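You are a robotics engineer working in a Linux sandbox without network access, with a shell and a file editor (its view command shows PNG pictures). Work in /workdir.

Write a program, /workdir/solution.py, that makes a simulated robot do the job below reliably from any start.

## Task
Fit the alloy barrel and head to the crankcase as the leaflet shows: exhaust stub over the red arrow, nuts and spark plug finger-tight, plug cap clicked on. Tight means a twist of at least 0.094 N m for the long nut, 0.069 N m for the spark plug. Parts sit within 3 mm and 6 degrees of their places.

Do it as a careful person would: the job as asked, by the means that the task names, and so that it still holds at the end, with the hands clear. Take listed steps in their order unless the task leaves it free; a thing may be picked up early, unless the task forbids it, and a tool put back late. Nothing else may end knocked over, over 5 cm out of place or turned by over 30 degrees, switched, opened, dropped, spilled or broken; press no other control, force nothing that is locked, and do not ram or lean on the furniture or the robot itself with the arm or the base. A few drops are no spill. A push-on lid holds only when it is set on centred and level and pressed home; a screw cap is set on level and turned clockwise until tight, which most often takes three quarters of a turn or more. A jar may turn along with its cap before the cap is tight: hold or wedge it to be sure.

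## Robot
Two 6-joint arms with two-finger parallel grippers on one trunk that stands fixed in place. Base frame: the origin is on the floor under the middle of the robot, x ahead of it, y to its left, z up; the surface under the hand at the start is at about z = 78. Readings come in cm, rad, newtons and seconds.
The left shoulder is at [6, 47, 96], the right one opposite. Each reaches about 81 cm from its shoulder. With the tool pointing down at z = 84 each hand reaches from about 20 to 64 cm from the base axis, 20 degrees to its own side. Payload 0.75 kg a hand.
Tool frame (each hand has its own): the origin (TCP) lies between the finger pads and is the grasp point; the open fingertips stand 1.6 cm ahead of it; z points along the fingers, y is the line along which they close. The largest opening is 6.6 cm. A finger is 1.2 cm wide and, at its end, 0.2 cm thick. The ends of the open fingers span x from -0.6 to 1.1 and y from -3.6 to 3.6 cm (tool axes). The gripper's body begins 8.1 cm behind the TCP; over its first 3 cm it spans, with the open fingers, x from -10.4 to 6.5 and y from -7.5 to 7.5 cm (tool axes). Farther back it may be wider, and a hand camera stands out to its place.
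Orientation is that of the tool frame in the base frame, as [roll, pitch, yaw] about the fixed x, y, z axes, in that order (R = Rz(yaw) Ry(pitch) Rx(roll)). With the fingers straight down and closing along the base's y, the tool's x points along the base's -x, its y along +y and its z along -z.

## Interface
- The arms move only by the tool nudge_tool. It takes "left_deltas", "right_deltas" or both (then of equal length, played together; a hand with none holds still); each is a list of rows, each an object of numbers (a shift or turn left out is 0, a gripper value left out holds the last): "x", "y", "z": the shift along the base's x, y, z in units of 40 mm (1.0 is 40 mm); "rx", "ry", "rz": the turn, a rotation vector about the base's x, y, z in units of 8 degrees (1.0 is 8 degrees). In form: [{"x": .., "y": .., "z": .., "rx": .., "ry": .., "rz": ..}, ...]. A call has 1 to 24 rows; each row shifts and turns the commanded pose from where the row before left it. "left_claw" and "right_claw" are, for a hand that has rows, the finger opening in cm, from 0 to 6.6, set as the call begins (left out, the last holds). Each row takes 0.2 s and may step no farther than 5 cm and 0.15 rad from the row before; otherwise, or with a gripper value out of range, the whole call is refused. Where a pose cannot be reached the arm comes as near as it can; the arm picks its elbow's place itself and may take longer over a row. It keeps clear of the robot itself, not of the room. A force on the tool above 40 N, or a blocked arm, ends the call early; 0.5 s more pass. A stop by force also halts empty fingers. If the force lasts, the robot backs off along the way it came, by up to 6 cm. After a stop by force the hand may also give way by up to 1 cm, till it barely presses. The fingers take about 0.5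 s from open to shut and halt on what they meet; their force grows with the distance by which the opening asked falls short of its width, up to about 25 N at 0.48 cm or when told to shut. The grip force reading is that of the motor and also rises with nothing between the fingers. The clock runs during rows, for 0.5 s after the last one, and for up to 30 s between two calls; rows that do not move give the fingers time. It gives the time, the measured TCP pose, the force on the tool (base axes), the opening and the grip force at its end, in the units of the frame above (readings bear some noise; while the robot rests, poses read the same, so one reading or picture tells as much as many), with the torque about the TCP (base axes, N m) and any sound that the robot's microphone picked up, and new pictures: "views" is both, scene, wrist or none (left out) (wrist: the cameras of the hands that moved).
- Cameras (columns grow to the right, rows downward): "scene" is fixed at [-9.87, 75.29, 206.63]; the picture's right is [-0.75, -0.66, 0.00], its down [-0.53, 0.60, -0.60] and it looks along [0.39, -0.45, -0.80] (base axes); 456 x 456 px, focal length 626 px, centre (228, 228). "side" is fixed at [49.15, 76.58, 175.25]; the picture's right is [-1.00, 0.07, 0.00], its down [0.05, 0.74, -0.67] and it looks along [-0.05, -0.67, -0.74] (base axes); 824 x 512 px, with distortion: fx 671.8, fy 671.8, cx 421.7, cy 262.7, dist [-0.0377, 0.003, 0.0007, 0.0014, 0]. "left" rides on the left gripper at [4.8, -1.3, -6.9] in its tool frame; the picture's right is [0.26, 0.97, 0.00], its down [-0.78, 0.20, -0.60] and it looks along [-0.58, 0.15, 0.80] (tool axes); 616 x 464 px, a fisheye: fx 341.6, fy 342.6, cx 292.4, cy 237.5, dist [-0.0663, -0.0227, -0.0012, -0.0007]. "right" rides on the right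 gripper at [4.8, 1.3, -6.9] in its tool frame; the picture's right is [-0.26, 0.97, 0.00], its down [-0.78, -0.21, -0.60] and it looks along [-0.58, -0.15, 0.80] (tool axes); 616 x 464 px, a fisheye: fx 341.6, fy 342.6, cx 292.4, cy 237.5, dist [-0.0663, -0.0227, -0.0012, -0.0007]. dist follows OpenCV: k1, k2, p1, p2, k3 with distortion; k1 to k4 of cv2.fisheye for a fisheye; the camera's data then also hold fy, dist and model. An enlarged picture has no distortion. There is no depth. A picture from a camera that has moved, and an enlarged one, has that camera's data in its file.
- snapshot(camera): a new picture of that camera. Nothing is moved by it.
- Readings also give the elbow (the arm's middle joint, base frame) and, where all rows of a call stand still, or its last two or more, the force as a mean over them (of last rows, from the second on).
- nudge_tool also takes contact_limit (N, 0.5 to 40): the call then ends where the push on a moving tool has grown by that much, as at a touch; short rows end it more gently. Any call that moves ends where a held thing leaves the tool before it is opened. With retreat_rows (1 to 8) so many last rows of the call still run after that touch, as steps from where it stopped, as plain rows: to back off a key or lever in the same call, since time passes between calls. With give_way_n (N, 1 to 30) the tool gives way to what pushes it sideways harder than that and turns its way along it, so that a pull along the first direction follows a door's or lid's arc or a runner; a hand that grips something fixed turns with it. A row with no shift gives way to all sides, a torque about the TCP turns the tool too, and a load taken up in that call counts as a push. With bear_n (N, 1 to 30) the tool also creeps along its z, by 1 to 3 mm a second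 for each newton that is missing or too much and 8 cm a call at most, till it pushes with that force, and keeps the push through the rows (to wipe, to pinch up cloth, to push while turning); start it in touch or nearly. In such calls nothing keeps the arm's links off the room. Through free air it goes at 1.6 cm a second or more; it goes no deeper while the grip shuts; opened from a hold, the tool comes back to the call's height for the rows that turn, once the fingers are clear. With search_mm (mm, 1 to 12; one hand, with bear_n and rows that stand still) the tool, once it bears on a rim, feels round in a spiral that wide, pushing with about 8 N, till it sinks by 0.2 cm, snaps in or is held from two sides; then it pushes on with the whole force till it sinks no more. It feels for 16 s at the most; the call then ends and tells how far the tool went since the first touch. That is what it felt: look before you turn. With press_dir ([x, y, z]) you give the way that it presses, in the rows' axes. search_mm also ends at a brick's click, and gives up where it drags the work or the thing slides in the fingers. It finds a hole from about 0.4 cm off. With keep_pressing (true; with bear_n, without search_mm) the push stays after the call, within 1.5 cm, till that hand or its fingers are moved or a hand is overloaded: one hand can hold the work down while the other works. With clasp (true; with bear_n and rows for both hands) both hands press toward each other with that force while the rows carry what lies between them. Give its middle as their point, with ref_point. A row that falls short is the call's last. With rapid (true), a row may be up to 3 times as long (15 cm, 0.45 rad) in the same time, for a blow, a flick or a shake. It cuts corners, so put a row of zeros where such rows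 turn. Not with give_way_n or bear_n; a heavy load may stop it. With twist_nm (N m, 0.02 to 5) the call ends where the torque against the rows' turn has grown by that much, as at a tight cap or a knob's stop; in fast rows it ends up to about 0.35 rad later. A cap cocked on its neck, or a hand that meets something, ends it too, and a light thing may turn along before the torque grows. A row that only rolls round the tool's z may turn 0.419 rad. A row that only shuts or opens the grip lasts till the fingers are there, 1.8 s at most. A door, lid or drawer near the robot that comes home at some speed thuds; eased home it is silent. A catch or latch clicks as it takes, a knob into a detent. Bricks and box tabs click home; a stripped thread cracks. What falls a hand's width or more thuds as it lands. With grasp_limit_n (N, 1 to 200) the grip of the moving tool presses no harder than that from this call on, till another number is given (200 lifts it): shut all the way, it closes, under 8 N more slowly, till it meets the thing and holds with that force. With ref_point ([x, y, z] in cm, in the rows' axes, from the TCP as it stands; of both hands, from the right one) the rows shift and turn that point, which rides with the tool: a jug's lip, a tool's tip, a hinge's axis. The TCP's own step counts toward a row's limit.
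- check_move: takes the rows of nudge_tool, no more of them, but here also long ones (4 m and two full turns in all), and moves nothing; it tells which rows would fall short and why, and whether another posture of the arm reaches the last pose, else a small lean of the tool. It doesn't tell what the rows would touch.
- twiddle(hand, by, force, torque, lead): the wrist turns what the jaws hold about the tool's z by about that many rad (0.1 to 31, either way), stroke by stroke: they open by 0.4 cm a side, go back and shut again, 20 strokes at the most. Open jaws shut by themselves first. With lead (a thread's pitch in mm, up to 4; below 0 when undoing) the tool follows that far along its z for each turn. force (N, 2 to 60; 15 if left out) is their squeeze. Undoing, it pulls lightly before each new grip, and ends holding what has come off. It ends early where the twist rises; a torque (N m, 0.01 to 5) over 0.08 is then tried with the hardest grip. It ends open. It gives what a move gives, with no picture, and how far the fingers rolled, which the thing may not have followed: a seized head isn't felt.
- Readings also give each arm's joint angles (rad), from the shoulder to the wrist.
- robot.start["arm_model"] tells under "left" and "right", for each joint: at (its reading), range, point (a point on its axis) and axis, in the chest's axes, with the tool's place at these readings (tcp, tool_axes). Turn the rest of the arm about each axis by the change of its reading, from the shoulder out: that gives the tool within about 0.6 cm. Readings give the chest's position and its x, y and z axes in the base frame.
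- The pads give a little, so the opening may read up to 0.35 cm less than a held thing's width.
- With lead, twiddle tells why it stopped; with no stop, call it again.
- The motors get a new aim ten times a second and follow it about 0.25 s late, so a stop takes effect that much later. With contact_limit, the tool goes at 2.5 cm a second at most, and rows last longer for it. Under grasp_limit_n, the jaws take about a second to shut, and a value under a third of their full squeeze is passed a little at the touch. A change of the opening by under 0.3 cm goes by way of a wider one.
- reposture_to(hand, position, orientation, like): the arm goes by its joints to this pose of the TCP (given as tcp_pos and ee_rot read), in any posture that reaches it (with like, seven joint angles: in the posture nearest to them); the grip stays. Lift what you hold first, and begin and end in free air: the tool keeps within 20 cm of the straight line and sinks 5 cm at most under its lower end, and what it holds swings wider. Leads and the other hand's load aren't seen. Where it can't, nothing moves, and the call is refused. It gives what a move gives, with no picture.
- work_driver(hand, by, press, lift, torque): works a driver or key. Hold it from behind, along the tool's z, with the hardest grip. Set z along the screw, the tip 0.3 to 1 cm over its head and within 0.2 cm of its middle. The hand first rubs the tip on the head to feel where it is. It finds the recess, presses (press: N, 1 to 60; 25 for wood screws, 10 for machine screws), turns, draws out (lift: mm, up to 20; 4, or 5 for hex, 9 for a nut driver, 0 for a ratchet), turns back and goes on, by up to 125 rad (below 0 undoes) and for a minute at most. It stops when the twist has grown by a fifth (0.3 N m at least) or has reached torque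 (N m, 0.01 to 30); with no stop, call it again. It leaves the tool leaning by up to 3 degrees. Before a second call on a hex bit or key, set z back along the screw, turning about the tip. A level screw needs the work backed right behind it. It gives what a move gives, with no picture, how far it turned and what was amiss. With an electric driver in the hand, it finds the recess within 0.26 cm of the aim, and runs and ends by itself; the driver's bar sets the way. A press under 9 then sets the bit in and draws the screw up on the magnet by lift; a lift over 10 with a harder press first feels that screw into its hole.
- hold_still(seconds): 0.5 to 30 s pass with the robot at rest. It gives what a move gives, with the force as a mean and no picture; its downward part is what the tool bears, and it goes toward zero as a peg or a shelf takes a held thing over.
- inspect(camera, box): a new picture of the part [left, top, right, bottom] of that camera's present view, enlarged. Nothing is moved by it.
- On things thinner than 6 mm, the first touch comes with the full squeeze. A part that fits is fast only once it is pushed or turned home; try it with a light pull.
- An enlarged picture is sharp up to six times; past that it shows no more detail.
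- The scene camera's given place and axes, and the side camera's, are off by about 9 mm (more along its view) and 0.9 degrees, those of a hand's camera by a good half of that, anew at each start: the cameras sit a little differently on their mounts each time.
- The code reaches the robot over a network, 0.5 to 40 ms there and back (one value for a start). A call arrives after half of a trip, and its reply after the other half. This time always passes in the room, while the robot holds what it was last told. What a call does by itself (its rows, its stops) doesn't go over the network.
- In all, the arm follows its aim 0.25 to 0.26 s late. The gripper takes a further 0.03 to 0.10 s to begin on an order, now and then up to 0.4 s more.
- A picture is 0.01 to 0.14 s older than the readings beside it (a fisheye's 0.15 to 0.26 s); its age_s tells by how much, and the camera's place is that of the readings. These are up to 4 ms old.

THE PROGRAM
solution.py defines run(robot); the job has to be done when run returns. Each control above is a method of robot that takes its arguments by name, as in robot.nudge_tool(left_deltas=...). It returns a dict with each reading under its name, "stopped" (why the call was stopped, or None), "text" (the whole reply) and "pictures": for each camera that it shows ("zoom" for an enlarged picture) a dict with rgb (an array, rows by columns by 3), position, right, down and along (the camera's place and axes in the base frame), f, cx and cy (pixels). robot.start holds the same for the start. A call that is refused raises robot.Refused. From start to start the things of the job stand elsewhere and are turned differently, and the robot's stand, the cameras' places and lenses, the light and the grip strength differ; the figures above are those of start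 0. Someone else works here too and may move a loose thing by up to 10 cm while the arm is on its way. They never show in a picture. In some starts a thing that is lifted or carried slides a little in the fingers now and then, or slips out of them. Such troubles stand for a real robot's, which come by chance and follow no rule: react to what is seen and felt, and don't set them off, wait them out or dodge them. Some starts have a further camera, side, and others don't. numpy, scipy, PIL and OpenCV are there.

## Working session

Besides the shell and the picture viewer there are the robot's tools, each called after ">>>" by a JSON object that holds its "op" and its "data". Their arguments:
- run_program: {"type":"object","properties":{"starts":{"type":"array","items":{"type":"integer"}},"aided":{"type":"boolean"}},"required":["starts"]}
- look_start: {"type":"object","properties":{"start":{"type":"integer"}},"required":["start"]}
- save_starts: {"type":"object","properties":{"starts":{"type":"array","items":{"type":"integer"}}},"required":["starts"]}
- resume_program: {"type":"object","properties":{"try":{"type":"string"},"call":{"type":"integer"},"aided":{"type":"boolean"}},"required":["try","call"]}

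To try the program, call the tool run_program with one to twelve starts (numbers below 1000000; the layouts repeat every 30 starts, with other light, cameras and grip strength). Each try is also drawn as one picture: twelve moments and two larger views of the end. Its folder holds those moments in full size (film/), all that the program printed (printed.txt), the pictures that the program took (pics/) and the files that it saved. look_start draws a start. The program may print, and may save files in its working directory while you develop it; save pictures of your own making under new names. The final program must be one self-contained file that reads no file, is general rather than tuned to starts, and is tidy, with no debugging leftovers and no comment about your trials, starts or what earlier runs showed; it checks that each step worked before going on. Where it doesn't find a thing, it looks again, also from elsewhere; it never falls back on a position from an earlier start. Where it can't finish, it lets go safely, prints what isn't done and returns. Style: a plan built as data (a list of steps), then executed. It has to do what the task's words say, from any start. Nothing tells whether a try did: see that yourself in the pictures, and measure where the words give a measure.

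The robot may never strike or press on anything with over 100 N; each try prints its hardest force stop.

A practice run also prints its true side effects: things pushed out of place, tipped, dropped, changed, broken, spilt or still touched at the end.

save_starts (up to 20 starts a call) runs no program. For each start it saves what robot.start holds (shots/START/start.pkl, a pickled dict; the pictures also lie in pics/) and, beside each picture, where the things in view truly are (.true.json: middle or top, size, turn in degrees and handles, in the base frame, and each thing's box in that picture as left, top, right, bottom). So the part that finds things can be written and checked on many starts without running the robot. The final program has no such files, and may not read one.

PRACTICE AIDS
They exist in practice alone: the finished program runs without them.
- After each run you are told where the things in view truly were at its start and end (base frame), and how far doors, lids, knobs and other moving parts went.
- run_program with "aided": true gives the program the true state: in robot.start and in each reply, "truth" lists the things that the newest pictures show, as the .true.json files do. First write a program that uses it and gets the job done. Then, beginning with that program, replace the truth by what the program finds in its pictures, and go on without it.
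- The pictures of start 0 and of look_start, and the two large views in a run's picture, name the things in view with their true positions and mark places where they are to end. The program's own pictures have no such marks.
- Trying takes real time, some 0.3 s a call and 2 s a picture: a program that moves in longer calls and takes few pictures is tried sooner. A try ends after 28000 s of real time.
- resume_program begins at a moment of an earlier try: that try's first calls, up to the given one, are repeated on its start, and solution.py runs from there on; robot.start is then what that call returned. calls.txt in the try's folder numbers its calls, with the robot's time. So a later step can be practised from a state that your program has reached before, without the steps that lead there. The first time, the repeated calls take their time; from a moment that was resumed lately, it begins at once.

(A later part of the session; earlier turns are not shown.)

```bash
cd /workdir && cat src/d_shapes.py src/e_kinds.py
```

```text
# ---------------------------------------------------------------- shapes of the hand and the parts

TABLE, BOARD_TOP = 78.0, 79.2
BOARD_HALF = np.array([13.5, 31.5])
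PEGS = [(-9, y, 0.3, 0.9) for y in (-7.5, -2.5, 2.5, 7.5)] + [(-5, 27.5, 0.6, 1.2), (4.5, 27.5, 1.35, 1.4)]
RISERS = [(-7.8, 14.5), (-7.8, 20.5), (6, 14.2), (6, 19.8)]
RISER_HEIGHT = 0.8
GASKET_RESTS = np.array([(-7.8, 17.5), (6, 17), (-6.6, -5), (-6.6, 0), (-6.6, 5)])     # on risers, or two pegs
LEAFLET = np.array([[x, y, z] for x, z in ((16, -1.2), (24.4, 25.5), (35, -1.2)) for y in (0, 48)])
FOOT_HALF = np.array([7.46, 6.77])
STUDS = rectangle(2.8, 2.8)
PLATE_TOP, DECK, STUD_TOP = 1.09, 10.75, 20.1


def finger_corners(opening, depth):
    """The four corners of one finger's cross-section, this far behind its tip."""
    inner, outer = 0.106 * depth, min(0.165 + 0.458 * depth, 2.1 + 0.106 * depth)
    back, front = max(-0.15 - 0.369 * depth, -2.8), 0.856 + 0.192 * depth + 0.5 * (depth > 5.5)
    return np.array([[x, opening / 2 + y, TIP - depth] for x in (back, front) for y in (inner, outer)])


def fingers(opening):
    shape = Shape(0.12)
    for mirror in ([1, 1, 1], [1, -1, 1]):
        tip, middle, knee, root = (finger_corners(opening, d) * mirror for d in (0, 4, 5, 7.5))
        shape.solid(np.r_[tip, knee]).solid(np.r_[knee, root])
        shape.line(tip[0], tip[2]).line(tip[1], tip[3]).line(tip[2], tip[3])
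        for k in (0, 3):
            shape.line(tip[k], middle[k])
    return shape


@functools.lru_cache(64)
def hand_balls(opening, outward):
    """Balls (middle, radius) that cover the hand, its body with some room to spare."""
    balls = [[x, y, -10, 2.5] for x in (-1.6, 1.6) for y in np.linspace(-6, 6, 7)]
    balls += [[5.4, -1.4 * outward, -7.8, 2.2], [-8.2, 0, -13, 4.1], [-4.5, 0, -13, 2.6]]
    balls += [[0, 0, z, 4.0] for z in (-13.5, -17, -20)]
    for depth in (0, 0.5, 1, 1.6, 2.3, 3.1, 4, 5, 6, 7, 8.3):
        a, b, c, d = finger_corners(opening, depth)
        count = int(norm(a - c) / 0.9) + 2
        for x, y, z in np.r_[np.linspace(a, c, count), np.linspace(b, d, count)]:
            balls += [[x, y, z, 0.04 * depth], [x, -y, z, 0.04 * depth]]
    return np.array(balls)


def plate(half, corner, z0, z1, bore=None):
    """A square plate with round corners and a hole for each stud."""
    shape = Shape(0.3).loop(rectangle(half, half, corner), z1)
    for stud in STUDS:
        shape.circle(0.39, z1, stud)
    if bore:
        shape.circle(bore, z1)
    return shape.prism(rectangle(half, half, corner, steps=3), z0, z1)


def gasket_shape(half, corner, bore):
    shape, rim, hole = Shape(0.3), rectangle(half, half, corner, steps=3), ring(bore, 16, start=np.pi / 16)
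    shape.edges = plate(half, corner, 0, 0.1, bore).edges
    for k in range(16):
        shape.prism(np.r_[rim[[k - 1, k]], hole[[k - 1, k]]], 0, 0.1)
    return shape


def hexagon(across, z0, z1):
    """A hexagon that rests, and is best held, across y."""
    corners = ring(across / 3 ** 0.5, 6, start=np.pi / 6)
    shape = Shape(0.12).loop(corners, z0).loop(corners, z1).prism(corners, z0, z1)
    for corner in corners:
        shape.line([*corner, z0], [*corner, z1])
    return shape


def fixtures_shape():
    """What stands on and round the parts board, from the middle of the board's top."""
    shape = Shape(1.0)
    for x, y, radius, height in PEGS:
        shape.prism(ring(radius, 6, (x, y)), 0, height)
    for centre in RISERS:
        shape.prism(rectangle(1.9, 0.65, centre=centre), 0, RISER_HEIGHT)
    for xs, ys, top in [((-28, -3), (-73, -53), 13),      # vice
                        ((11, 32), (-65, -42), -0.6),     # rag
                        ((24, 60), (-73, 0), 22)]:        # tins and bottles
        shape.prism(np.array(list(itertools.product(xs, ys))), -2, top)
    return shape.solid(LEAFLET)


def workplace_shape():
    board, table = rectangle(*BOARD_HALF), rectangle(39, 82, centre=(21, 9))
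    return fixtures_shape().loop(board, 0).prism(board, -2, 0).prism(table, -8, TABLE - BOARD_TOP)


def crankcase_shape():
    foot, deck = rectangle(*FOOT_HALF), rectangle(3.9, 3.9, 1.0)
    shape = Shape(0.35).loop(foot, PLATE_TOP).loop(foot, 0.22).prism(foot, 0.22, PLATE_TOP)
    shape.loop(np.array([[1.655, -4.74], [-1.655, -4.74], [0, -6.58]]), PLATE_TOP)
    for bolt in rectangle(6.4, 5.7):
        shape.circle(0.39, 1.37, bolt)
    shape.prism(rectangle(3.5, 4.2), PLATE_TOP, 6.79).prism(rectangle(3.9, 3.9, 1.0, steps=3), 6.79, DECK)
    shape.loop(deck, DECK).loop(deck, 6.79).circle(2.52, DECK)
    shape.cone(1.99, DECK, 1.99, 14.2).prism(ring(1.6, 10), 14.2, 14.9)
    for stud in STUDS:
        shape.cone(0.258, DECK, 0.258, STUD_TOP - 0.18, stud).circle(0.19, STUD_TOP - 0.08, stud)
    for side in (1, -1):
        shaft = Shape(0.2).cone(0.75, 4.8, 0.59, 6.19).circle(0.59, 6.19).prism(ring(1.6, 8), 3, 4.8)
        shape.add(shaft, frame([0, 0, 5.05], side * EX, EZ))
    return shape


def stub_shape():
    pipe = Shape(0.15).cone(1.34, 5.0, 1.34, 6.89).circle(1.34, 6.89).prism(ring(1.34, 10), 3, 5)
    return Shape(0.15).add(pipe, frame([0, 0, 4.14], -EY, EX))


def barrel_shape():
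    shape = plate(4.67, 1.55, 7.67, 8.0, bore=2.06)
    for z in 2.87 + 0.718 * np.arange(7):
        shape.add(Shape(0.6).loop(rectangle(4.68, 4.68, 1.55), z + 0.08), np.eye(4))
        shape.prism(rectangle(4.68, 4.68, 1.55, steps=3), z - 0.08, z + 0.08)
    flange = rectangle(3.95, 3.95, 1.1, steps=3)
    shape.loop(flange, 1.38).prism(flange, 1.38, 2.02).prism(ring(3.3, 8), 2, 7.7)
    return shape.prism(ring(2.4, 12), 0, 1.4).add(stub_shape(), np.eye(4))


def head_shape():
    shape = plate(4.695, 1.6, 0, 1.147).loop(rectangle(4.695, 4.695, 1.6), 0)
    shape.cone(1.066, 1.147, 1.066, 1.784).circle(1.066, 1.784).circle(0.53, 1.784)
    fins = [(x, side * 3.145, 1.425) for x in (-1.295, 0, 1.295) for side in (1, -1)]
    fins += [(side * x, 0, half) for x, half in ((2.8, 1.49), (4.347, 3.285)) for side in (1, -1)]
    for x, y, half in fins:
        outline = rectangle(0.116, half, centre=(x, y))
        shape.loop(outline, 2.94).prism(outline, 1.147, 2.94)
    return shape


def nut_shape():
    return hexagon(1.3, 0, 3.0).circle(0.34, 0).circle(0.34, 3.0)


def plug_shape():
    shape = hexagon(1.6, 1.9, 2.83).cone(0.48, 0, 0.48, 1.2).cone(0.775, 1.2, 0.775, 1.9).circle(0.775, 1.2)
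    shape.cone(0.56, 2.83, 0.56, 5.25).circle(0.56, 2.83).cone(0.56, 5.25, 0.45, 5.69).circle(0.45, 5.69)
    return shape.cone(0.275, 5.69, 0.275, 6.3).circle(0.245, 6.39).circle(0.46, -0.02)


def cap_shape():
    shape = Shape(0.12).cone(1.1, 0, 1.1, 0.85).circle(1.1, 0.02).circle(1.1, 0.85)
    shape.cone(1.1, 0.85, 0.95, 1.1).circle(0.95, 1.1).cone(0.95, 1.1, 0.95, 4.0)
    return shape.cone(0.95, 4.0, 0.5, 4.97).circle(0.5, 4.97)
# ---------------------------------------------------------------- kinds of things, and how to hold them

# A way to hold a thing: the tool's pose in its frame, its pose in the shut tool, its width between the
# fingers, their opening on the way, how poor a hold it is, what the hold is good for, and how much
# deeper the fingers go if nothing stops them.
Pinch = collections.namedtuple("Pinch", "pose grip width opening cost use deeper", defaults=[0.0])
TO_DRAG, TO_CARRY, TO_STAND, TO_MOUNT = range(-1, 3)
LYING = turn(EX * np.pi / 2)


def pinches(point, yaws, width, spare, pitches, mount=-1, cost=0.0, depth=0.0, skew=0):
    """The fingers close along y on a point, this deep from their tips, and pitch about that line; the
    whole is turned by each yaw (degrees). With a pitch up to mount the thing can be mounted. Fingers
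    that come askew turn the thing square as they shut."""
    hands = [(pitch, turn(EZ * flip) @ turn(EY * (np.pi + pitch * DEG)) @ shift(EZ * depth - PAD))
             for flip in (0, np.pi) for pitch in pitches]
    places, askew = [turn(EZ * yaw * DEG) @ shift(point) for yaw in yaws], turn(EX * skew * DEG)
    return [Pinch(place @ askew @ hand, inv(place @ hand), width, min(width + 2 * spare, FULL_OPENING),
                  cost + abs(pitch) / 150 + abs(skew) / 15, int(abs(pitch) <= mount) + int(abs(pitch) <= 50))
            for place in places for pitch, hand in hands]


def rod_pinches(width, height, others, steepest=135):
    """Ways to hold a small part: along its axis with the fingertips at a height, or anyhow at others."""
    holds = pinches(EZ * height, (0, 60, 120), width, 0.8, [0], mount=0)
    holds += pinches(EZ * height, (20, 40, 80, 100, 140, 160), width, 0.8, [0], mount=0, cost=0.4)
    styles = [(0.8, 0.4, 0, 0.2), (0.4, 0.15, 0, 1.2), (0.9, 0.3, 25, 0.2), (0.9, 0.3, -25, 0.2),
              (1.1, 0.15, 40, 0.5), (1.1, 0.15, -40, 0.5)]
    for (spare, depth, skew, cost), z, yaw in itertools.product(styles, others, range(0, 180, 15)):
        holds += pinches(EZ * z, [yaw], width, spare, np.arange(-steepest, steepest + 1, 7.5), depth=depth,
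                         skew=skew, cost=cost + 0.2 * (yaw % 60 > 0) + 0.4 * abs(z - others[0]))
    return holds


def nut_pinches():
    """From either end, since both are alike; or, as a last resort where it lies, by its two ends."""
    holds, over = rod_pinches(1.3, 1.7, (1.6, 2.3, 0.9), 90), shift(0, 0, 3.0) @ turn(EX * np.pi)
    holds += [pinch._replace(pose=over @ pinch.pose) for pinch in holds]
    lying = LYING @ shift(0, 0, -1.5)
    for pitch, yaw in itertools.product(range(-48, 49, 3), range(-24, 25, 6)):
        holds += [pinch._replace(pose=inv(lying) @ pinch.pose, grip=pinch.grip @ lying, use=TO_CARRY, deeper=0.55)
                  for pinch in pinches([pitch / 90, 0, 0.35], [yaw], 3.1, 0.45, [pitch], cost=3 + abs(yaw) / 40)]
    return holds


def gasket_pinches(rim, bore):
    """Between two studs' holes, with a finger in the bore. Unless the tips have room to reach below it,
    the hand must stand square on it; else it can only drag it, with both tips in the bore."""
    yaws = [side + aside for side in range(0, 360, 90) for aside in (-15, 15)]
    holds = [pinch._replace(deeper=0.35)
             for pinch in pinches([0, (rim + bore) / 2, 0.02], yaws, rim - bore, 0.55, [0], mount=0, cost=1.0)]
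    for pitch in range(-40, 41, 10):
        corner = 0.54 * abs(math.sin(pitch * DEG))
        holds += [pinch._replace(deeper=0.7 - below) for below in (0.55, 0.25) for pinch in pinches(
            [0, (rim + bore) / 2, corner - below], yaws, rim - bore, 0.55, [pitch], mount=20, cost=1.1 - 2 * below)]
        holds += [pinch._replace(use=TO_DRAG, deeper=1.5) for skew in (0, 20, -20) for pinch in pinches(
            EZ * (corner + 0.3), range(0, 180, 20), 0.0, 0.1, [pitch], skew=skew)]
    return holds


def barrel_pinches():
    """By the wall, with a finger in the bore, which lets a pitched finger in only a little way."""
    holds = pinches([0, 3.82, 6.3], range(0, 360, 90), 3.65, 0.8, (-10, 0, 10), mount=10, depth=0.15)
    for pitch, aside, skew in itertools.product((15, 22, 30, 38, -15, -22, -30, -38), (0, 20, -20), (0, 8, -8)):
        holds += pinches([-pitch / 55, 3.65, 7.0], range(aside, 340, 90), 3.95, 0.7, [pitch], mount=15,
                         cost=0.5 + abs(pitch) / 20 + abs(aside) / 40, skew=skew)
    return holds


def stud_pinches():
    """By the root of a stud, from outside."""
    around = pinches(EZ * (DECK + 1.8), range(0, 180, 15), 0.55, 0.7, (30, -30, 38, -38, 46, -46, 54, -54), depth=1.0)
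    return [pinch._replace(pose=shift(*stud, 0) @ pinch.pose, grip=pinch.grip @ shift(*-stud, 0),
                           cost=unit(pinch.pose[:2, 2]) @ unit(stud))
            for stud in STUDS for pinch in around if unit(pinch.pose[:2, 2]) @ unit(stud) < -0.4]


class Kind:
    """A sort of thing: its shape, the turn after which it looks alike, and how it is held and rests.
    Its bulk is what fingers meet: the shape, and a disc (radius, bottom, top) where it has a rim."""

    def __init__(self, name, shape, period=360, colour=None, holds=(), foot=0.0, lying=None, rim=None, weight=0.0):
        self.name, self.shape, self.period, self.colour = name, shape, period * DEG, colour
        self.holds, self.foot, self.weight = holds, foot, weight
        self.pinches = Pinch(*map(np.array, zip(*holds))) if holds else None     # the holds as arrays
        self.bulk = Shape(1.0).add(shape, np.eye(4))
        if rim:
            self.bulk.prism(ring(rim[0] + 0.1, 20), *rim[1:])
        corners = np.concatenate(shape.solids)
        self.height = corners[:, 2].max()
        self.radius = norm(corners[:, :2], axis=1).max()
        self.fair = 0.58 if self.radius < 2 else 0.7      # the merit of a fit that counts as finding it
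        self.middle = EZ * self.height / 2
        self.size = norm(corners - self.middle, axis=1).max()
        self.rests = [np.eye(4)] + ([] if lying is None else [lying @ shift(-self.middle)])
        points = np.concatenate(self.bulk.solids + [shape.edges[:, :3]])
        self.skin = points[np.unique(points // 0.8, axis=0, return_index=True)[1]]


FIXTURES = fixtures_shape()
STUB = stub_shape().prism(rectangle(4.68, 4.68, 1.55, steps=3), 2.8, 8.0)      # with the fins that hide it
WORKPLACE = Kind("board", workplace_shape())
CRANKCASE = Kind("crankcase", crankcase_shape(), 360, "blue", stud_pinches())
BASE_GASKET = Kind("base gasket", gasket_shape(3.891, 0.99, 2.551), 90, "green",
                   gasket_pinches(4.85, 2.55), foot=4.9, rim=(4.85, 0, 0.1))
HEAD_GASKET = Kind("copper head gasket", gasket_shape(3.585, 0.8, 2.096), 90, "copper",
                   gasket_pinches(4.55, 2.1), foot=4.6, rim=(4.55, 0, 0.1))
BARREL = Kind("alloy barrel", barrel_shape(), 360, "metal", barrel_pinches(), foot=3.2, rim=(5.65, 1.4, 8.0),
              weight=4.5)
HEAD = Kind("cylinder head", head_shape(), 180, "metal", foot=5.7, rim=(5.65, 0, 1.15), weight=2.8,
            holds=pinches(EZ * 2.05, [90], 5.83, 0.5, range(-40, 41, 10), mount=20, depth=0.15))
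NUT = Kind("long nut", nut_shape(), 60, "brass", nut_pinches(), foot=1.5, lying=shift(0, 0, 0.65) @ LYING)
PLUG = Kind("spark plug", plug_shape(), 60, "metal", rod_pinches(1.05, 3.3, (3.6, 4.6)), foot=1.5,
            lying=shift(0, 0, 0.77) @ turn(EX * 95 * DEG) @ turn(EZ * 30 * DEG))
CAP = Kind("plug cap", cap_shape(), 0, "red", rod_pinches(1.95, 2.4, (2.2, 3.4)), foot=1.8,
           lying=shift(0, 0, 1.0) @ LYING)
ENGINE = Kind("finished engine", CRANKCASE.shape, rim=(6.2, DECK, 22.0))
GASKETS = [BASE_GASKET, HEAD_GASKET]
PARTS = GASKETS + [BARREL, HEAD, NUT, NUT, NUT, NUT, PLUG, CAP]
```

```bash
cd /workdir && cat src/h_recognise.py
```

```text
# ---------------------------------------------------------------- recognising things in a picture

FINGER_GREY = np.array([-0.13, -0.22, -1.09])       # the fingers' tint, against the wood's
COLOURS = {             # ranges of red over green, green over blue and brightness, against the wood's
    "wood": ((-0.06, 0.06), (-0.09, 0.09), (-0.7, 0.5)),
    "brass": ((-0.08, 0.16), (0.12, 1.2), (-1.3, 1)),
    "copper": ((0.1, 0.45), (-0.04, 0.35), (-1, 1)),
    "red": ((0.42, 2), (-0.4, 0.1), (-2.5, 1)),
    "green": ((-1, -0.3), (-0.1, 0.25), (-1, 1)),
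    "blue": ((-0.8, -0.25), (-0.75, -0.36), (-1.5, 1)),
    "metal": ((-0.24, -0.06), (-0.38, -0.13), (-1.2, 1)),
}


def tints(view):
    """For each pixel, the logarithms of red over green, green over blue, and green."""
    red, green, blue = np.log(cv2.GaussianBlur(view.rgb.astype(np.float32), (0, 0), 1.2) + 8).T
    return np.array([red - green, green - blue, green]).T


def wood_tint(view):
    """The tint that a camera gives to the board; the grey fingers show what colour cast it has."""
    (shape, tool), seen = view.screens[0], tints(view)
    tint = np.median(seen[covered(view, [apply(tool, solid) for solid in shape.solids])], axis=0) - FINGER_GREY
    near = norm((seen - tint) * [1, 1, 0.1], axis=2) < 0.05
    return np.median(seen[near], axis=0) if near.mean() > 0.01 else tint


def coloured(view, wood, colour):
    low, high = np.transpose(COLOURS[colour]) + wood
    return cv2.inRange(tints(view), low, high) > 0


def covered(view, solids):
    """The pixels on which these convex solids (lists of corners) lie."""
    mask, back = np.zeros(view.rgb.shape[:2], np.uint8), inv(view.pose)
    for corners in solids:
        pairs = (corners[:, None] + corners).reshape(-1, 3) / 2
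        ahead = pairs[apply(back, pairs)[:, 2] > 1]
        if len(ahead) > 2:
            cv2.fillConvexPoly(mask, cv2.convexHull(view.project(ahead).astype(np.int32)), 1)
    return mask > 0


def level_grid(low, high, step, z):
    x, y = np.meshgrid(np.arange(low[0], high[0], step), np.arange(low[1], high[1], step), indexing="ij")
    return np.dstack([x, y, np.full_like(x, z)])


def from_above(view, mask, grid):
    """A mask of the picture, laid on a level grid of points."""
    return cv2.remap(mask.astype(np.float32), view.project(grid).astype(np.float32), None, cv2.INTER_LINEAR)


def board_in(views, woods):
    """The board's pose: the rectangle of its size that holds most wood, then fitted by its edges."""
    grid = level_grid((10, -80), (90, 80), 0.5, BOARD_TOP)
    wood = np.max([from_above(view, coloured(view, tint, "wood"), grid)
                   for view, tint in zip(views, woods)], axis=0)
    fits = []
    for yaw in np.arange(-8, 9, 2) * DEG:
        corners = apply(flat(40, 75, 0, yaw), at_height(rectangle(*2 * BOARD_HALF), 0))
        stencil = cv2.fillConvexPoly(np.zeros((81, 151), np.float32), corners[:, 1::-1].round().astype(int), 1)
        filled = cv2.filter2D(wood, -1, stencil / stencil.sum(), borderType=cv2.BORDER_CONSTANT)
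        best = grid[filled > filled.max() - 0.003].mean(axis=0)
        fits.append((filled.max(), flat(*best, yaw)))
    filled, pose = max(fits, key=lambda fit: fit[0])
    for reach in (1.6, 0.5):
        pose = fit_shape(views, WORKPLACE.shape, pose, doubt(pose, 1, 0.01, 2, 0.005), reach).pose
    return pose if filled > 0.4 else None


def blobs(view, mask, kind, level):
    """Points, at the height of a thing that rests on a level, where a mask has a patch of its size."""
    step, width = (0.2, 0.5) if kind.radius < 2 else (0.5, 0.45 * kind.radius)
    height = level + (1.0 if kind is CRANKCASE else 0.6 * kind.height)
    middle = view.on_level(view.size / 2, height)[0]
    grid = level_grid(middle - 36, middle + 36, step, height)
    share = cv2.GaussianBlur(from_above(view, mask, grid), (0, 0), width / step)
    span = int(1.5 * min(kind.size, 6) / step) | 1
    peaks = (share > 0.2) & (share == cv2.dilate(share, np.ones((span, span))))
    points = []
    for point in grid[peaks][np.argsort(-share[peaks])]:
        if all(norm(point - other) > 0.8 * kind.size for other in points):
            points.append(point)
    return points


def resting_doubt(kind, pose, slop, settled=True):
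    """How well a pose is known when a thing lies flat, or may lean on something."""
    tilt, height = (0.5, 0.03) if settled else (8, 0.4)
    yaw = 15 if kind.period or tilt_of(pose) > 0.3 else 0.1
    return doubt(pose, 0.5 + slop, tilt + 1.2 * slop, yaw, height + 0.5 * slop, kind.middle)


def merit(fit):
    return fit.share - 3 / (fit.count + 10)


def worth(fit):
    """A fit's merit, and a reward for explaining many edges; for choosing among fits to one picture."""
    return merit(fit) + 0.3 * math.log(fit.count + 1)


def guesses(kind, leaning):
    """Poses, about its foot point, in which a thing might rest flat or lean on something."""
    small = kind.radius < 2
    rests = kind.rests
    if leaning and small:
        rests = [shift(0, 0, kind.middle[2] * abs(math.cos(tilt)) + 0.6 * math.sin(tilt)) @ turn(EX * tilt)
                 @ shift(-kind.middle) for tilt in np.array([25, 50, 72, 108]) * DEG]
    elif leaning:
        rests = [turn([*axis, 0]) for tilt in (7, 20) for axis in ring(tilt * DEG, 8 if tilt > 10 else 4)]
    for rest in rests:
        period = kind.period if tilt_of(rest) < 0.01 or not small else 2 * np.pi
        for yaw in np.arange(0, period or 0.1, (15 if small or leaning else 10) * DEG):
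            yield turn(EZ * yaw) @ rest


def gaps_to(screens, points):
    """How far each point lies outside some placed shapes."""
    return np.min([np.full(len(points), np.inf)]
                  + [shape.gap(apply(inv(pose), points)) for shape, pose in screens], axis=0)


def landed(kind, pose, ray, screens):
    """The pose, moved along a ray to where the thing just touches what bears it."""
    depths = np.arange(-3, 2, 0.1)
    points = (apply(pose, kind.skin) + depths[:, None, None] * ray).reshape(-1, 3)
    free = gaps_to(screens, points).reshape(len(depths), -1).min(axis=1) > 0.32
    return shift(ray * min(depths[:-1][free[:-1] & ~free[1:]], key=abs, default=0)) @ pose


def polish(view, kind, pose, prior, widths, screens, leaning):
    """Fits a thing within ever narrower bands. A small one that leans is kept in touch with what
    bears it, since a picture tells little of its distance."""
    fit = Fit(pose)
    for width in widths:
        hold = np.zeros(6)
        if leaning and kind.radius < 2:
            ray = unit(apply(fit.pose, kind.middle) - view.pose[:3, 3])
            pose = fit.pose = landed(kind, fit.pose, ray, screens)
            hold = 100 * np.r_[ray @ pose[:3, :3], np.cross(kind.middle, ray @ pose[:3, :3])]
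        fit = fit_shape([view], kind.shape, fit.pose, prior + np.outer(hold, hold), width, screens, pose)
    return fit


def recognise(view, kind, point, levels, slop, screens, leaning=False):
    """The best fit of a kind of thing near the line of sight to a point; slop (cm) is how far off
    the camera's pose may put it."""
    pixel, tried = view.project(point), []
    for level, guess in itertools.product(levels, guesses(kind, leaning)):
        anchor = apply(guess, EZ * PLATE_TOP if kind is CRANKCASE else kind.middle)
        pose = shift(view.on_level(pixel, level + anchor[2])[0] - anchor) @ guess
        tried.append(slide_onto(view, kind.shape, pose, 0.6 * kind.size, 0.05 + 0.035 * kind.size,
                                True, screens))
    widths = 0.2 + 0.06 * kind.size, 0.1 + 0.02 * kind.size
    fits = [polish(view, kind, pose, resting_doubt(kind, pose, slop, not leaning), widths, screens, leaning)
            for pose, _ in sorted(tried, key=lambda entry: -entry[1])[:4 + 2 * len(levels)]]
    return max(fits, key=lambda fit: worth(fit) + 0.5 * np.clip(
        gaps_to(screens, apply(fit.pose, kind.skin)).min() + 0.15 + slop, -0.4, 0))


def stub_sign(view, pose, screens):
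    """1 if a picture shows the stub of a barrel with this pose, -1 if it shows none there, else 0."""
    if len(view.outline(STUB, pose, screens)[0]) < 40:
        return 0
    score = merit(fit_shape([view], STUB, pose, doubt(pose, 0.05, 0.5), 0.2, screens))
    return int(score > 0.62) - int(score < 0.35)


def refit(view, kind, poses, prior, reach, screens, level=True, leaning=False):
    """The best fit from some likely poses, each as it is and slid by up to reach cm onto edges."""
    fits, widths = [], (0.15 + 0.015 * kind.size * min(reach, 2), 0.1)
    for pose in poses:
        slid, _ = slide_onto(view, kind.shape, pose, reach, 0.04 + 0.01 * kind.size + 0.03 * reach, level, screens)
        for start in [slid] + [pose] * int(apart(pose, slid)[0] > 0.1):
            fits.append(polish(view, kind, start, prior, widths, screens, leaning))
        best = max(fits, key=lambda fit: worth(fit) - 0.3 * apart(fit.pose, poses[0])[1])
        if merit(best) > 0.85 and apart(best.pose, pose)[1] < 0.08:
            break
    return best
```

```bash
cd /workdir && cat src/i_sight.py
```

```text
# ---------------------------------------------------------------- looking

SWEEP = 17.0            # radius of the patch of table that one picture searches
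LIKELY = np.array([50.0, 0, BOARD_TOP])     # the middle of where the arms can work


class Sight:
    """Finds things with the hands' cameras, and measures where they are."""

    def __init__(self, scene):
        self.scene = scene
        self.calibration = Calibration(scene.arms)
        self.woods = {}                                 # arm -> the board's tint in its camera
        self.postures = {arm: [arm.q] for arm in scene.arms}    # those calibrated so far

    def screens(self, eye, point, radius, *but):
        """The shapes and poses of what may stand between an eye and a ball round a point."""
        placed = [(thing.kind, thing.pose) for thing in self.scene.standing(self.scene.board, *but)]
        placed += [(arm.held.kind, arm.tool() @ arm.grip) for arm in self.scene.arms
                   if arm.held and arm.held not in but]
        sight = np.linspace(eye, point, 25)
        screens = [(kind.shape, pose) for kind, pose in placed
                   if norm(sight - apply(pose, kind.middle), axis=1).min() < kind.size + radius]
        if self.scene.board.pose is not None:
            screens.append((WORKPLACE.shape, shift(0, 0, -0.3) @ self.scene.board.pose))
        return screens

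    def viewpoints(self, arm, point, near, far, count=12, roll=1.0):
        """Some free postures from which an arm's camera looks down on a point, past the fingers."""
        gaze, found = unit([-0.34, 0.12 * arm.outward, 0.94]), []
        for *angles, distance in self.scene.chance.uniform([-0.4, -roll, -0.5, near],
                                                           [1.2, roll, 0.5, far], (2500, 4)):
            pose = arm.leaning(point, *angles)
            if pose[2, :3] @ gaze < -0.66:
                q = arm.solve(pose @ shift(-arm.eye()[:3, 3] - gaze * distance))
                if (q is not None and abs(q[3]) < 1.2 and q[4] > 0.5 and arm.tool(q)[2, 3] > BOARD_TOP + 11
                        and self.scene.clearance(arm, q) > 3):
                    found.append(q)
                    if len(found) == count:
                        break
        return found

    def in_view(self, arm, q, points, *but):
        """Which of the points a posture would show in one picture."""
        tool, middle = arm.tool(q), points.mean(axis=0)
        eye = (tool @ arm.eye())[:3, 3]
        shown = norm(np.cross(points - middle, unit(middle - eye)), axis=1) < SWEEP
        for shape, pose in self.screens(eye, middle, SWEEP, *but) + [(fingers(arm.opening), tool)]:
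            shown &= ~shape.hides(apply(inv(pose), points), apply(inv(pose), eye), grow=0.2)
        return shown

    def face(self, arm, points, near, far, *but):
        """Takes a camera to where it sees most of these points; tells which they are."""
        postures = self.viewpoints(arm, points.mean(axis=0), near, far)
        if not postures:
            return np.zeros(len(points), bool)
        self.scene.go(arm, max(postures, key=lambda q: self.in_view(arm, q, points, *but).mean()
                               - 0.04 * norm(q - arm.q)))
        return self.in_view(arm, arm.q, points, *but)

    # -- finding

    def ground(self):
        """Points all over where things may be."""
        if self.scene.board.pose is None:
            return level_grid((30, -45), (72, 45), 3, BOARD_TOP).reshape(-1, 3)
        points = level_grid((-17, -69), (23, 47), 3, 0.3).reshape(-1, 3)
        return apply(self.scene.board.pose, points[WORKPLACE.shape.gap(points + EZ * 2) > 0.4])

    def search(self, wanted, arm=None, slop=0.0, rounds=3):
        """Looks the table over, from where they were last and from new sides, till all are found."""
        for round_number in range(rounds):
            for thing in [thing for thing in wanted if thing.last is not None and self.scene.surveyed]:
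                if thing.kind in PARTS and thing.kind.radius > 2:
                    self.look_closely([thing], thing.kind, np.r_[thing.last[:2], BOARD_TOP] + thing.kind.middle)
                if round_number and thing.pose is None and self.scene.engine.pose is not None:
                    self.search_engine(thing)
            unseen = self.ground()
            for _ in range(16):
                missing = [thing for thing in wanted if thing.pose is None]
                if not missing or len(unseen) == 0:
                    break
                focus = LIKELY - 40 * EY if missing[0].last is None else missing[0].last
                patches = norm(unseen - unseen[:, None], axis=2) < SWEEP - 2
                patch = np.flatnonzero(patches[np.argmax(patches @ np.exp(-norm(unseen - focus, axis=1) / 30))])
                looker = arm or self.scene.nearest_arms(unseen[patch].mean(axis=0))[0]
                shown = self.face(looker, unseen[patch], 34, 46)
                view = looker.look(unseen[patch].mean(axis=0), SWEEP + 2) if shown.any() else None
                if view:
                    self.identify(looker, view, missing, slop, round_number > 0)
                unseen = np.delete(unseen, patch[shown] if shown.mean() > 0.2 else patch, axis=0)

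    def search_engine(self, thing):
        """Looks whether a thing has fallen on top of the engine."""
        arm, engine = self.scene.arms[0], self.scene.engine
        top = apply(engine.pose, at_height(ring(5, 8), STUD_TOP))
        view = arm.look(top, 7) if self.face(arm, top, 26, 36, engine).any() else None
        if view and thing.kind.radius < 2:
            self.identify(arm, view, [thing], 0.0, True, top[0, 2] - 1.5)
        elif view:
            self.examine(arm, [thing], thing.kind, top.mean(axis=0) + thing.kind.middle, 0.0, True, True)

    def find(self, wanted, arm=None, slop=0.0):
        self.search(wanted, arm, slop)
        for thing in wanted:
            if thing.pose is None:
                raise Setback(f"the {thing.kind.name} is nowhere to be seen")

    def unexplained(self, arm, view, kind):
        """The pixels of a kind's colour that lie over the free part of the table and on no known thing like it."""
        wood, board, colour = self.woods[arm], self.scene.board.pose, kind.colour
        mask = coloured(view, wood, colour)
        known = view.screens + [(thing.kind.shape, thing.pose) for thing in self.scene.standing(self.scene.board)
                                if colour in ("metal", thing.kind.colour)]
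        solids = [apply(pose, solid) for shape, pose in known for solid in shape.solids]
        if board is not None:
            solids += [apply(board, solid) for solid in FIXTURES.solids if solid[:, 2].max() > 2]
            mask &= covered(view, [apply(board, at_height(rectangle(21.5, 60, centre=(2.5, -11)), 0))])
            if colour == "metal":
                mask &= (covered(view, [apply(board, at_height(rectangle(*BOARD_HALF - 0.7), 0))])
                         | (tints(view)[..., 2] > wood[2] - (0.25 if kind.radius < 2 else 0.42)))
        return mask & (cv2.dilate(covered(view, solids).astype(np.uint8), np.ones((13, 13))) == 0)

    def identify(self, arm, view, missing, slop, thorough, level=BOARD_TOP):
        """Looks at each patch of a picture that might be a missing thing, and goes nearer when in doubt."""
        doubtful = []
        for kind in sorted({thing.kind for thing in missing}, key=lambda kind: -kind.size):
            for point in blobs(view, self.unexplained(arm, view, kind), kind, level)[:6]:
                fit = self.examine(arm, missing, kind, point, slop, thorough, False)
                if fit and merit(fit) > (0.3 if thorough else 0.45):
                    point = apply(fit.pose, kind.middle * (1 if kind is BARREL else min(1, 2 / kind.height)))
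                    doubtful.append((-merit(fit), kind, point))
        for _, kind, point in sorted(doubtful, key=lambda entry: entry[0]):
            self.look_closely(missing, kind, point, arm if slop else None, slop)

    def look_closely(self, missing, kind, point, arm=None, slop=0.0):
        """Takes a camera near a point, and looks there for a missing thing of a kind."""
        if self.unaccounted(missing, kind, point + EZ, point):
            arm = arm or self.scene.nearest_arms(point)[0]
            self.face(arm, point + at_height(ring(kind.radius, 8), 0.3), 22 + kind.size, 36 + kind.size)
            self.examine(arm, missing, kind, point, slop, True, True)

    def unaccounted(self, missing, kind, eye, point):
        """A missing thing of a kind, unless a known one lies on the line of sight to a point."""
        known = [other.middle() for other in self.scene.standing() if other.kind is kind]
        if any(norm(np.cross(point - middle, unit(point - eye))) < 1.2 for middle in known):
            return None
        return next((thing for thing in missing if thing.kind is kind and thing.pose is None), None)

    def examine(self, arm, missing, kind, point, slop, thorough, near):
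        """Notes a missing thing's pose if an enlarged picture of a point shows it; else gives the best fit."""
        thing = self.unaccounted(missing, kind, (arm.tool() @ arm.eye())[:3, 3], point)
        view = thing and arm.look(point + EZ * 6 * (kind is CRANKCASE), 1.2 * kind.size + 1)
        if view is None:
            return None
        fit, leans = self.best_fit(view, thing, point, slop, thorough)
        rival = {BARREL: HEAD, HEAD: BARREL}.get(kind)
        if rival and merit(self.best_fit(view, Thing(rival), point, slop, False)[0]) > merit(fit):
            return None
        if not self.convinces(arm, view, kind, fit) or leans and not near:
            return fit
        thing.pose = fit.pose if slop else self.scene.settled(kind, fit.pose)
        return None

    def best_fit(self, view, thing, point, slop, thorough):
        """The best fit of a thing near a point, however it rests; tells also whether it leans."""
        kind, levels = thing.kind, self.scene.levels(thing.kind, point)
        screens = self.screens(view.pose[:3, 3], point, kind.size, thing)
        fit = recognise(view, kind, point, levels, slop, screens)
        if merit(fit) < 0.85 and (thorough or not slop and abs(self.scene.inside_board(point)) < kind.size + 1):
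            leaning = recognise(view, kind, point, levels, slop, screens, leaning=True)
            if worth(leaning) > worth(fit) + 0.12:
                return leaning, True
        return fit, False

    def convinces(self, arm, view, kind, fit):
        """Whether most of a fitted thing is in view, lies on edges, has its colour and has room there."""
        whole = len(kind.shape.outline(apply(inv(fit.pose), view.pose[:3, 3]))[0])
        patch = covered(view, [apply(fit.pose, solid) for solid in kind.shape.solids])
        sunk = self.scene.board.pose is not None and kind.radius < 2 and WORKPLACE.shape.gap(
            self.scene.on_board(apply(fit.pose, [kind.middle])))[0] < 0.25
        return (merit(fit) > kind.fair and fit.count > 0.5 * whole and not sunk
                and coloured(view, self.woods[arm], kind.colour)[patch].mean() > (0.4 if kind.radius < 2 else 0.15))

    def find_arrow(self, arm):
        """Turns the crankcase's pose, which looks alike after half a turn, so that -y is the arrow's side."""
        engine = self.scene.engine
        for side in (-1, 1) * 3:
            patch = apply(engine.pose, at_height(ring(0.3, 8, (0, 5.35 * side)), PLATE_TOP + 0.25))
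            view = arm.look(patch, 3) if self.face(arm, patch, 28, 42).all() else None
            for colour, arrow_side in (("red", side), ("blue", -side)) if view else ():
                if from_above(view, coloured(view, self.woods[arm], colour), patch[None]).mean() > 0.7:
                    engine.pose = engine.pose @ turn(EZ * np.pi * (arrow_side > 0))
                    return
        raise Setback("the red arrow is not to be seen")

    def find_stub(self, barrel):
        """Turns the barrel's pose to the one of its four sides that has the stub, or alone may have it."""
        sides = [turn(EZ * quarters * np.pi / 2) for quarters in range(4)]
        for attempt in range(10):
            arm = self.scene.nearest_arms(barrel.middle())[attempt // 4 % 2]
            side = barrel.pose @ sides[attempt % len(sides)] @ shift(-0.4 * EY)
            self.face(arm, apply(side, STUB.edges[:, :3]), 26, 40)
            view, fit = self.refit(arm, barrel, [barrel.pose], doubt(barrel.pose, 0.3, 1), 1.0)
            if fit:
                screens = self.screens(view.pose[:3, 3], barrel.middle(), BARREL.size, barrel)
                signs = [stub_sign(view, fit.pose @ side, screens) for side in sides]
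                sides = [side for side, sign in zip(sides, signs) if sign == max(signs)]
            if len(sides) == 1:
                barrel.pose = barrel.pose @ sides[0]
                return
        barrel.lose()
        raise Setback("the exhaust stub is not to be seen")

    # -- measuring

    def refit(self, arm, thing, poses, prior, reach, riders=None, **manner):
        """Takes a picture of where a thing should be; gives it, and the fit if that is good. The
        crankcase is fitted with these riders, or else with all that is on it."""
        if riders is None:
            riders = self.scene.mounted() if thing is self.scene.engine else []
        kind = self.scene.assembly(thing, riders) if riders else thing.kind
        view = arm.look(apply(poses[0], kind.skin), reach + 0.3)
        if view is None:
            return None, None
        screens = self.screens(view.pose[:3, 3], apply(poses[0], kind.middle), kind.size, thing, *riders)
        fit = refit(view, kind, poses, prior, reach, screens, **manner)
        return view, fit if merit(fit) > kind.fair - 0.08 and fit.count > 35 else None

    def relocate(self, arm, thing, poses, settled, reach):
        """Finds a standing thing anew near one of some poses; tells whether it could."""
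        kind = thing.kind
        view, fit = self.refit(arm, thing, poses, resting_doubt(kind, poses[0], 0.1, settled), reach,
                               leaning=not settled)
        if view and kind not in (CRANKCASE, BARREL) and thing.carrier is None and not (fit and merit(fit) > 0.78):
            other, _ = self.best_fit(view, thing, thing.middle(), 0.0, True)
            if self.convinces(arm, view, kind, other) and not (fit and worth(fit) > worth(other) - 0.1):
                fit = other
        if fit:
            thing.pose = self.scene.settled(kind, fit.pose)
        return fit is not None

    def measure(self, arm, thing, reach=1.0):
        """Tells whether a thing is still about in its place, and notes where exactly."""
        pose = thing.pose
        twists = [0, 10, -10, 25, -25] if thing.kind.period or tilt_of(pose) > 0.3 else [0]
        return self.relocate(arm, thing, [spun(pose, twist * DEG, thing.middle()) for twist in twists],
                             self.scene.settled(thing.kind, pose) is not pose, reach)

    def follow_engine(self, arm):
        """Looks from farther off where the engine stands now."""
        engine = self.scene.engine
        for reach in (1.0, 5.0, 11.0, 11.0):
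            self.face(arm, apply(engine.pose, CRANKCASE.skin), 30 + reach, 40 + reach, engine, *self.scene.mounted())
            if self.measure(arm, engine, reach):
                return
        if self.scene.mounted():
            raise Setback("the engine is not to be seen")
        engine.lose()

    def measure_grip(self, arm):
        """Finds how a thing sits in the fingers; tells whether it could."""
        pinch = shift(0.2, 0, TIP - 0.2)
        slips = itertools.product((0, 10, -10, 22, -22, 38, -38), (0, 13, -13, 28, -28))
        poses = [arm.tool() @ pinch @ turn(EY * pitch * DEG) @ inv(pinch) @ arm.grip @ turn(EZ * twist * DEG)
                 for pitch, twist in sorted(slips, key=lambda slip: norm(slip, 1))[:23]]
        prior = doubt(LYING @ arm.grip, 0.4, 5, 8, 0.15, apply(inv(arm.grip), pinch[:3, 3]))
        _, fit = self.refit(arm, arm.held, poses, prior, 0.8, level=False)
        if fit:
            arm.grip = inv(arm.tool()) @ fit.pose
        return fit is not None

    # -- calibrating

    def sight_fingers(self, arm):
        """Learns how the camera sits on the hand from how it sees the fingers."""
        for opening in (2.0, 6.0):
            arm.jaws(opening)
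            view, shape, fits = arm.look(apply(arm.tool(), [0.4, 0, 1]), 4.5), fingers(arm.opening), []
            view.pose, view.screens = arm.eye(), []
            for depth in (-1, -0.5, 0, 0.5, 1):
                pose, _ = slide_onto(view, shape, shift(depth * view.pose[:3, 2]), 1.6, 0.06)
                fit = fit_shape([view], shape, pose, doubt(pose, 0.5, 0.6), 0.2)
                fits.append(fit_shape([view], shape, fit.pose, doubt(pose, 0.5, 0.6), 0.06))
            if max(map(merit, fits)) < 0.68:
                return False
            self.calibration.note(arm, view, max(fits, key=merit))
            self.calibration.solve()
        return True

    def sight_mark(self, arm, thing):
        """Learns from how a thing looks from a posture unlike the earlier ones; tells whether it was seen."""
        done, calibration = self.postures[arm], self.calibration
        postures = self.viewpoints(arm, apply(thing.pose, 0.6 * thing.kind.middle), 26, 45, 40, roll=2.9)
        if not postures:
            return False
        self.scene.go(arm, max(postures, key=lambda q: norm((q - done) * [3, 3, 3, 1.5, 1.5, 1], axis=1).min()))
        reach = 5.0 if len(done) < 5 or not calibration.has_seen(arm, thing) else 1.5
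        poses = [thing.pose @ pose_of(self.scene.chance.normal(0, [0.4] * 3 + [2 * DEG] * 3) * min(k, 1))
                 for k in range(6)]
        view, fit = self.refit(arm, thing, poses, doubt(thing.pose, 2, 5), reach, level=False)
        if fit and merit(fit) > thing.kind.fair and fit.count > 80:
            done.append(arm.q)
            calibration.note(arm, view, fit, thing)
            calibration.solve()
        return fit is not None

    def overview(self, arm):
        """A wide picture of an arm's half of the table."""
        middle = LIKELY + [-3, 13 * arm.outward - 4, 0]
        self.face(arm, middle + at_height(ring(12, 12), 0), 44, 52)
        view = arm.look(middle, 32)
        if view is None:
            raise Setback("the table is out of view")
        self.woods[arm] = wood_tint(view)
        return view

    def calibrate(self):
        """Learns the errors of both arms' readings, and finds the board."""
        scene = self.scene
        gaskets = [thing for thing in scene.parts if thing.kind in GASKETS]
        right, left = scene.arms
        for arm, marks, shared in ((left, gaskets, []), (right, [scene.engine], gaskets[:1])):
            arm.jaws(FULL_OPENING)
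            self.identify(arm, self.overview(arm), [mark for mark in marks if mark.pose is None], 3.0, False)
            self.find(marks, arm, slop=3.0)
            fingers_seen = self.sight_fingers(arm)
            for number in range(24):
                count = len(self.postures[arm])
                if count > 10 and fingers_seen:
                    break
                choice = marks + shared * (count > 5)
                mark = choice[number % len(choice)]
                if not self.sight_mark(arm, mark) and not self.sight_mark(arm, mark) and mark in marks:
                    mark.lose()
                    self.calibration.marks.pop(mark, None)
                    self.find([mark], arm, slop=3.0)
                fingers_seen = fingers_seen or self.sight_fingers(arm)
            else:
                raise Setback(f"the {arm.side} arm's errors could not be learnt")
        self.find_board()

    def find_board(self):
        """Finds the board; if it has slid since it was last found, so have the parts on it."""
        scene, before = self.scene, self.scene.board.pose
        views = [self.overview(arm) for arm in scene.arms]
        pose = board_in(views, [self.woods[arm] for arm in scene.arms])
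        if pose is None or before is not None and apart(before, pose)[0] > 8:
            raise Setback("the parts board is not to be seen")
        if before is not None and max(np.divide(apart(before, pose), (0.6, 0.02))) > 1:
            for part in scene.standing(scene.board, scene.engine):
                if scene.inside_board(part.middle()) > 0:
                    part.pose = pose @ inv(before) @ part.pose
        scene.board.pose = pose
```

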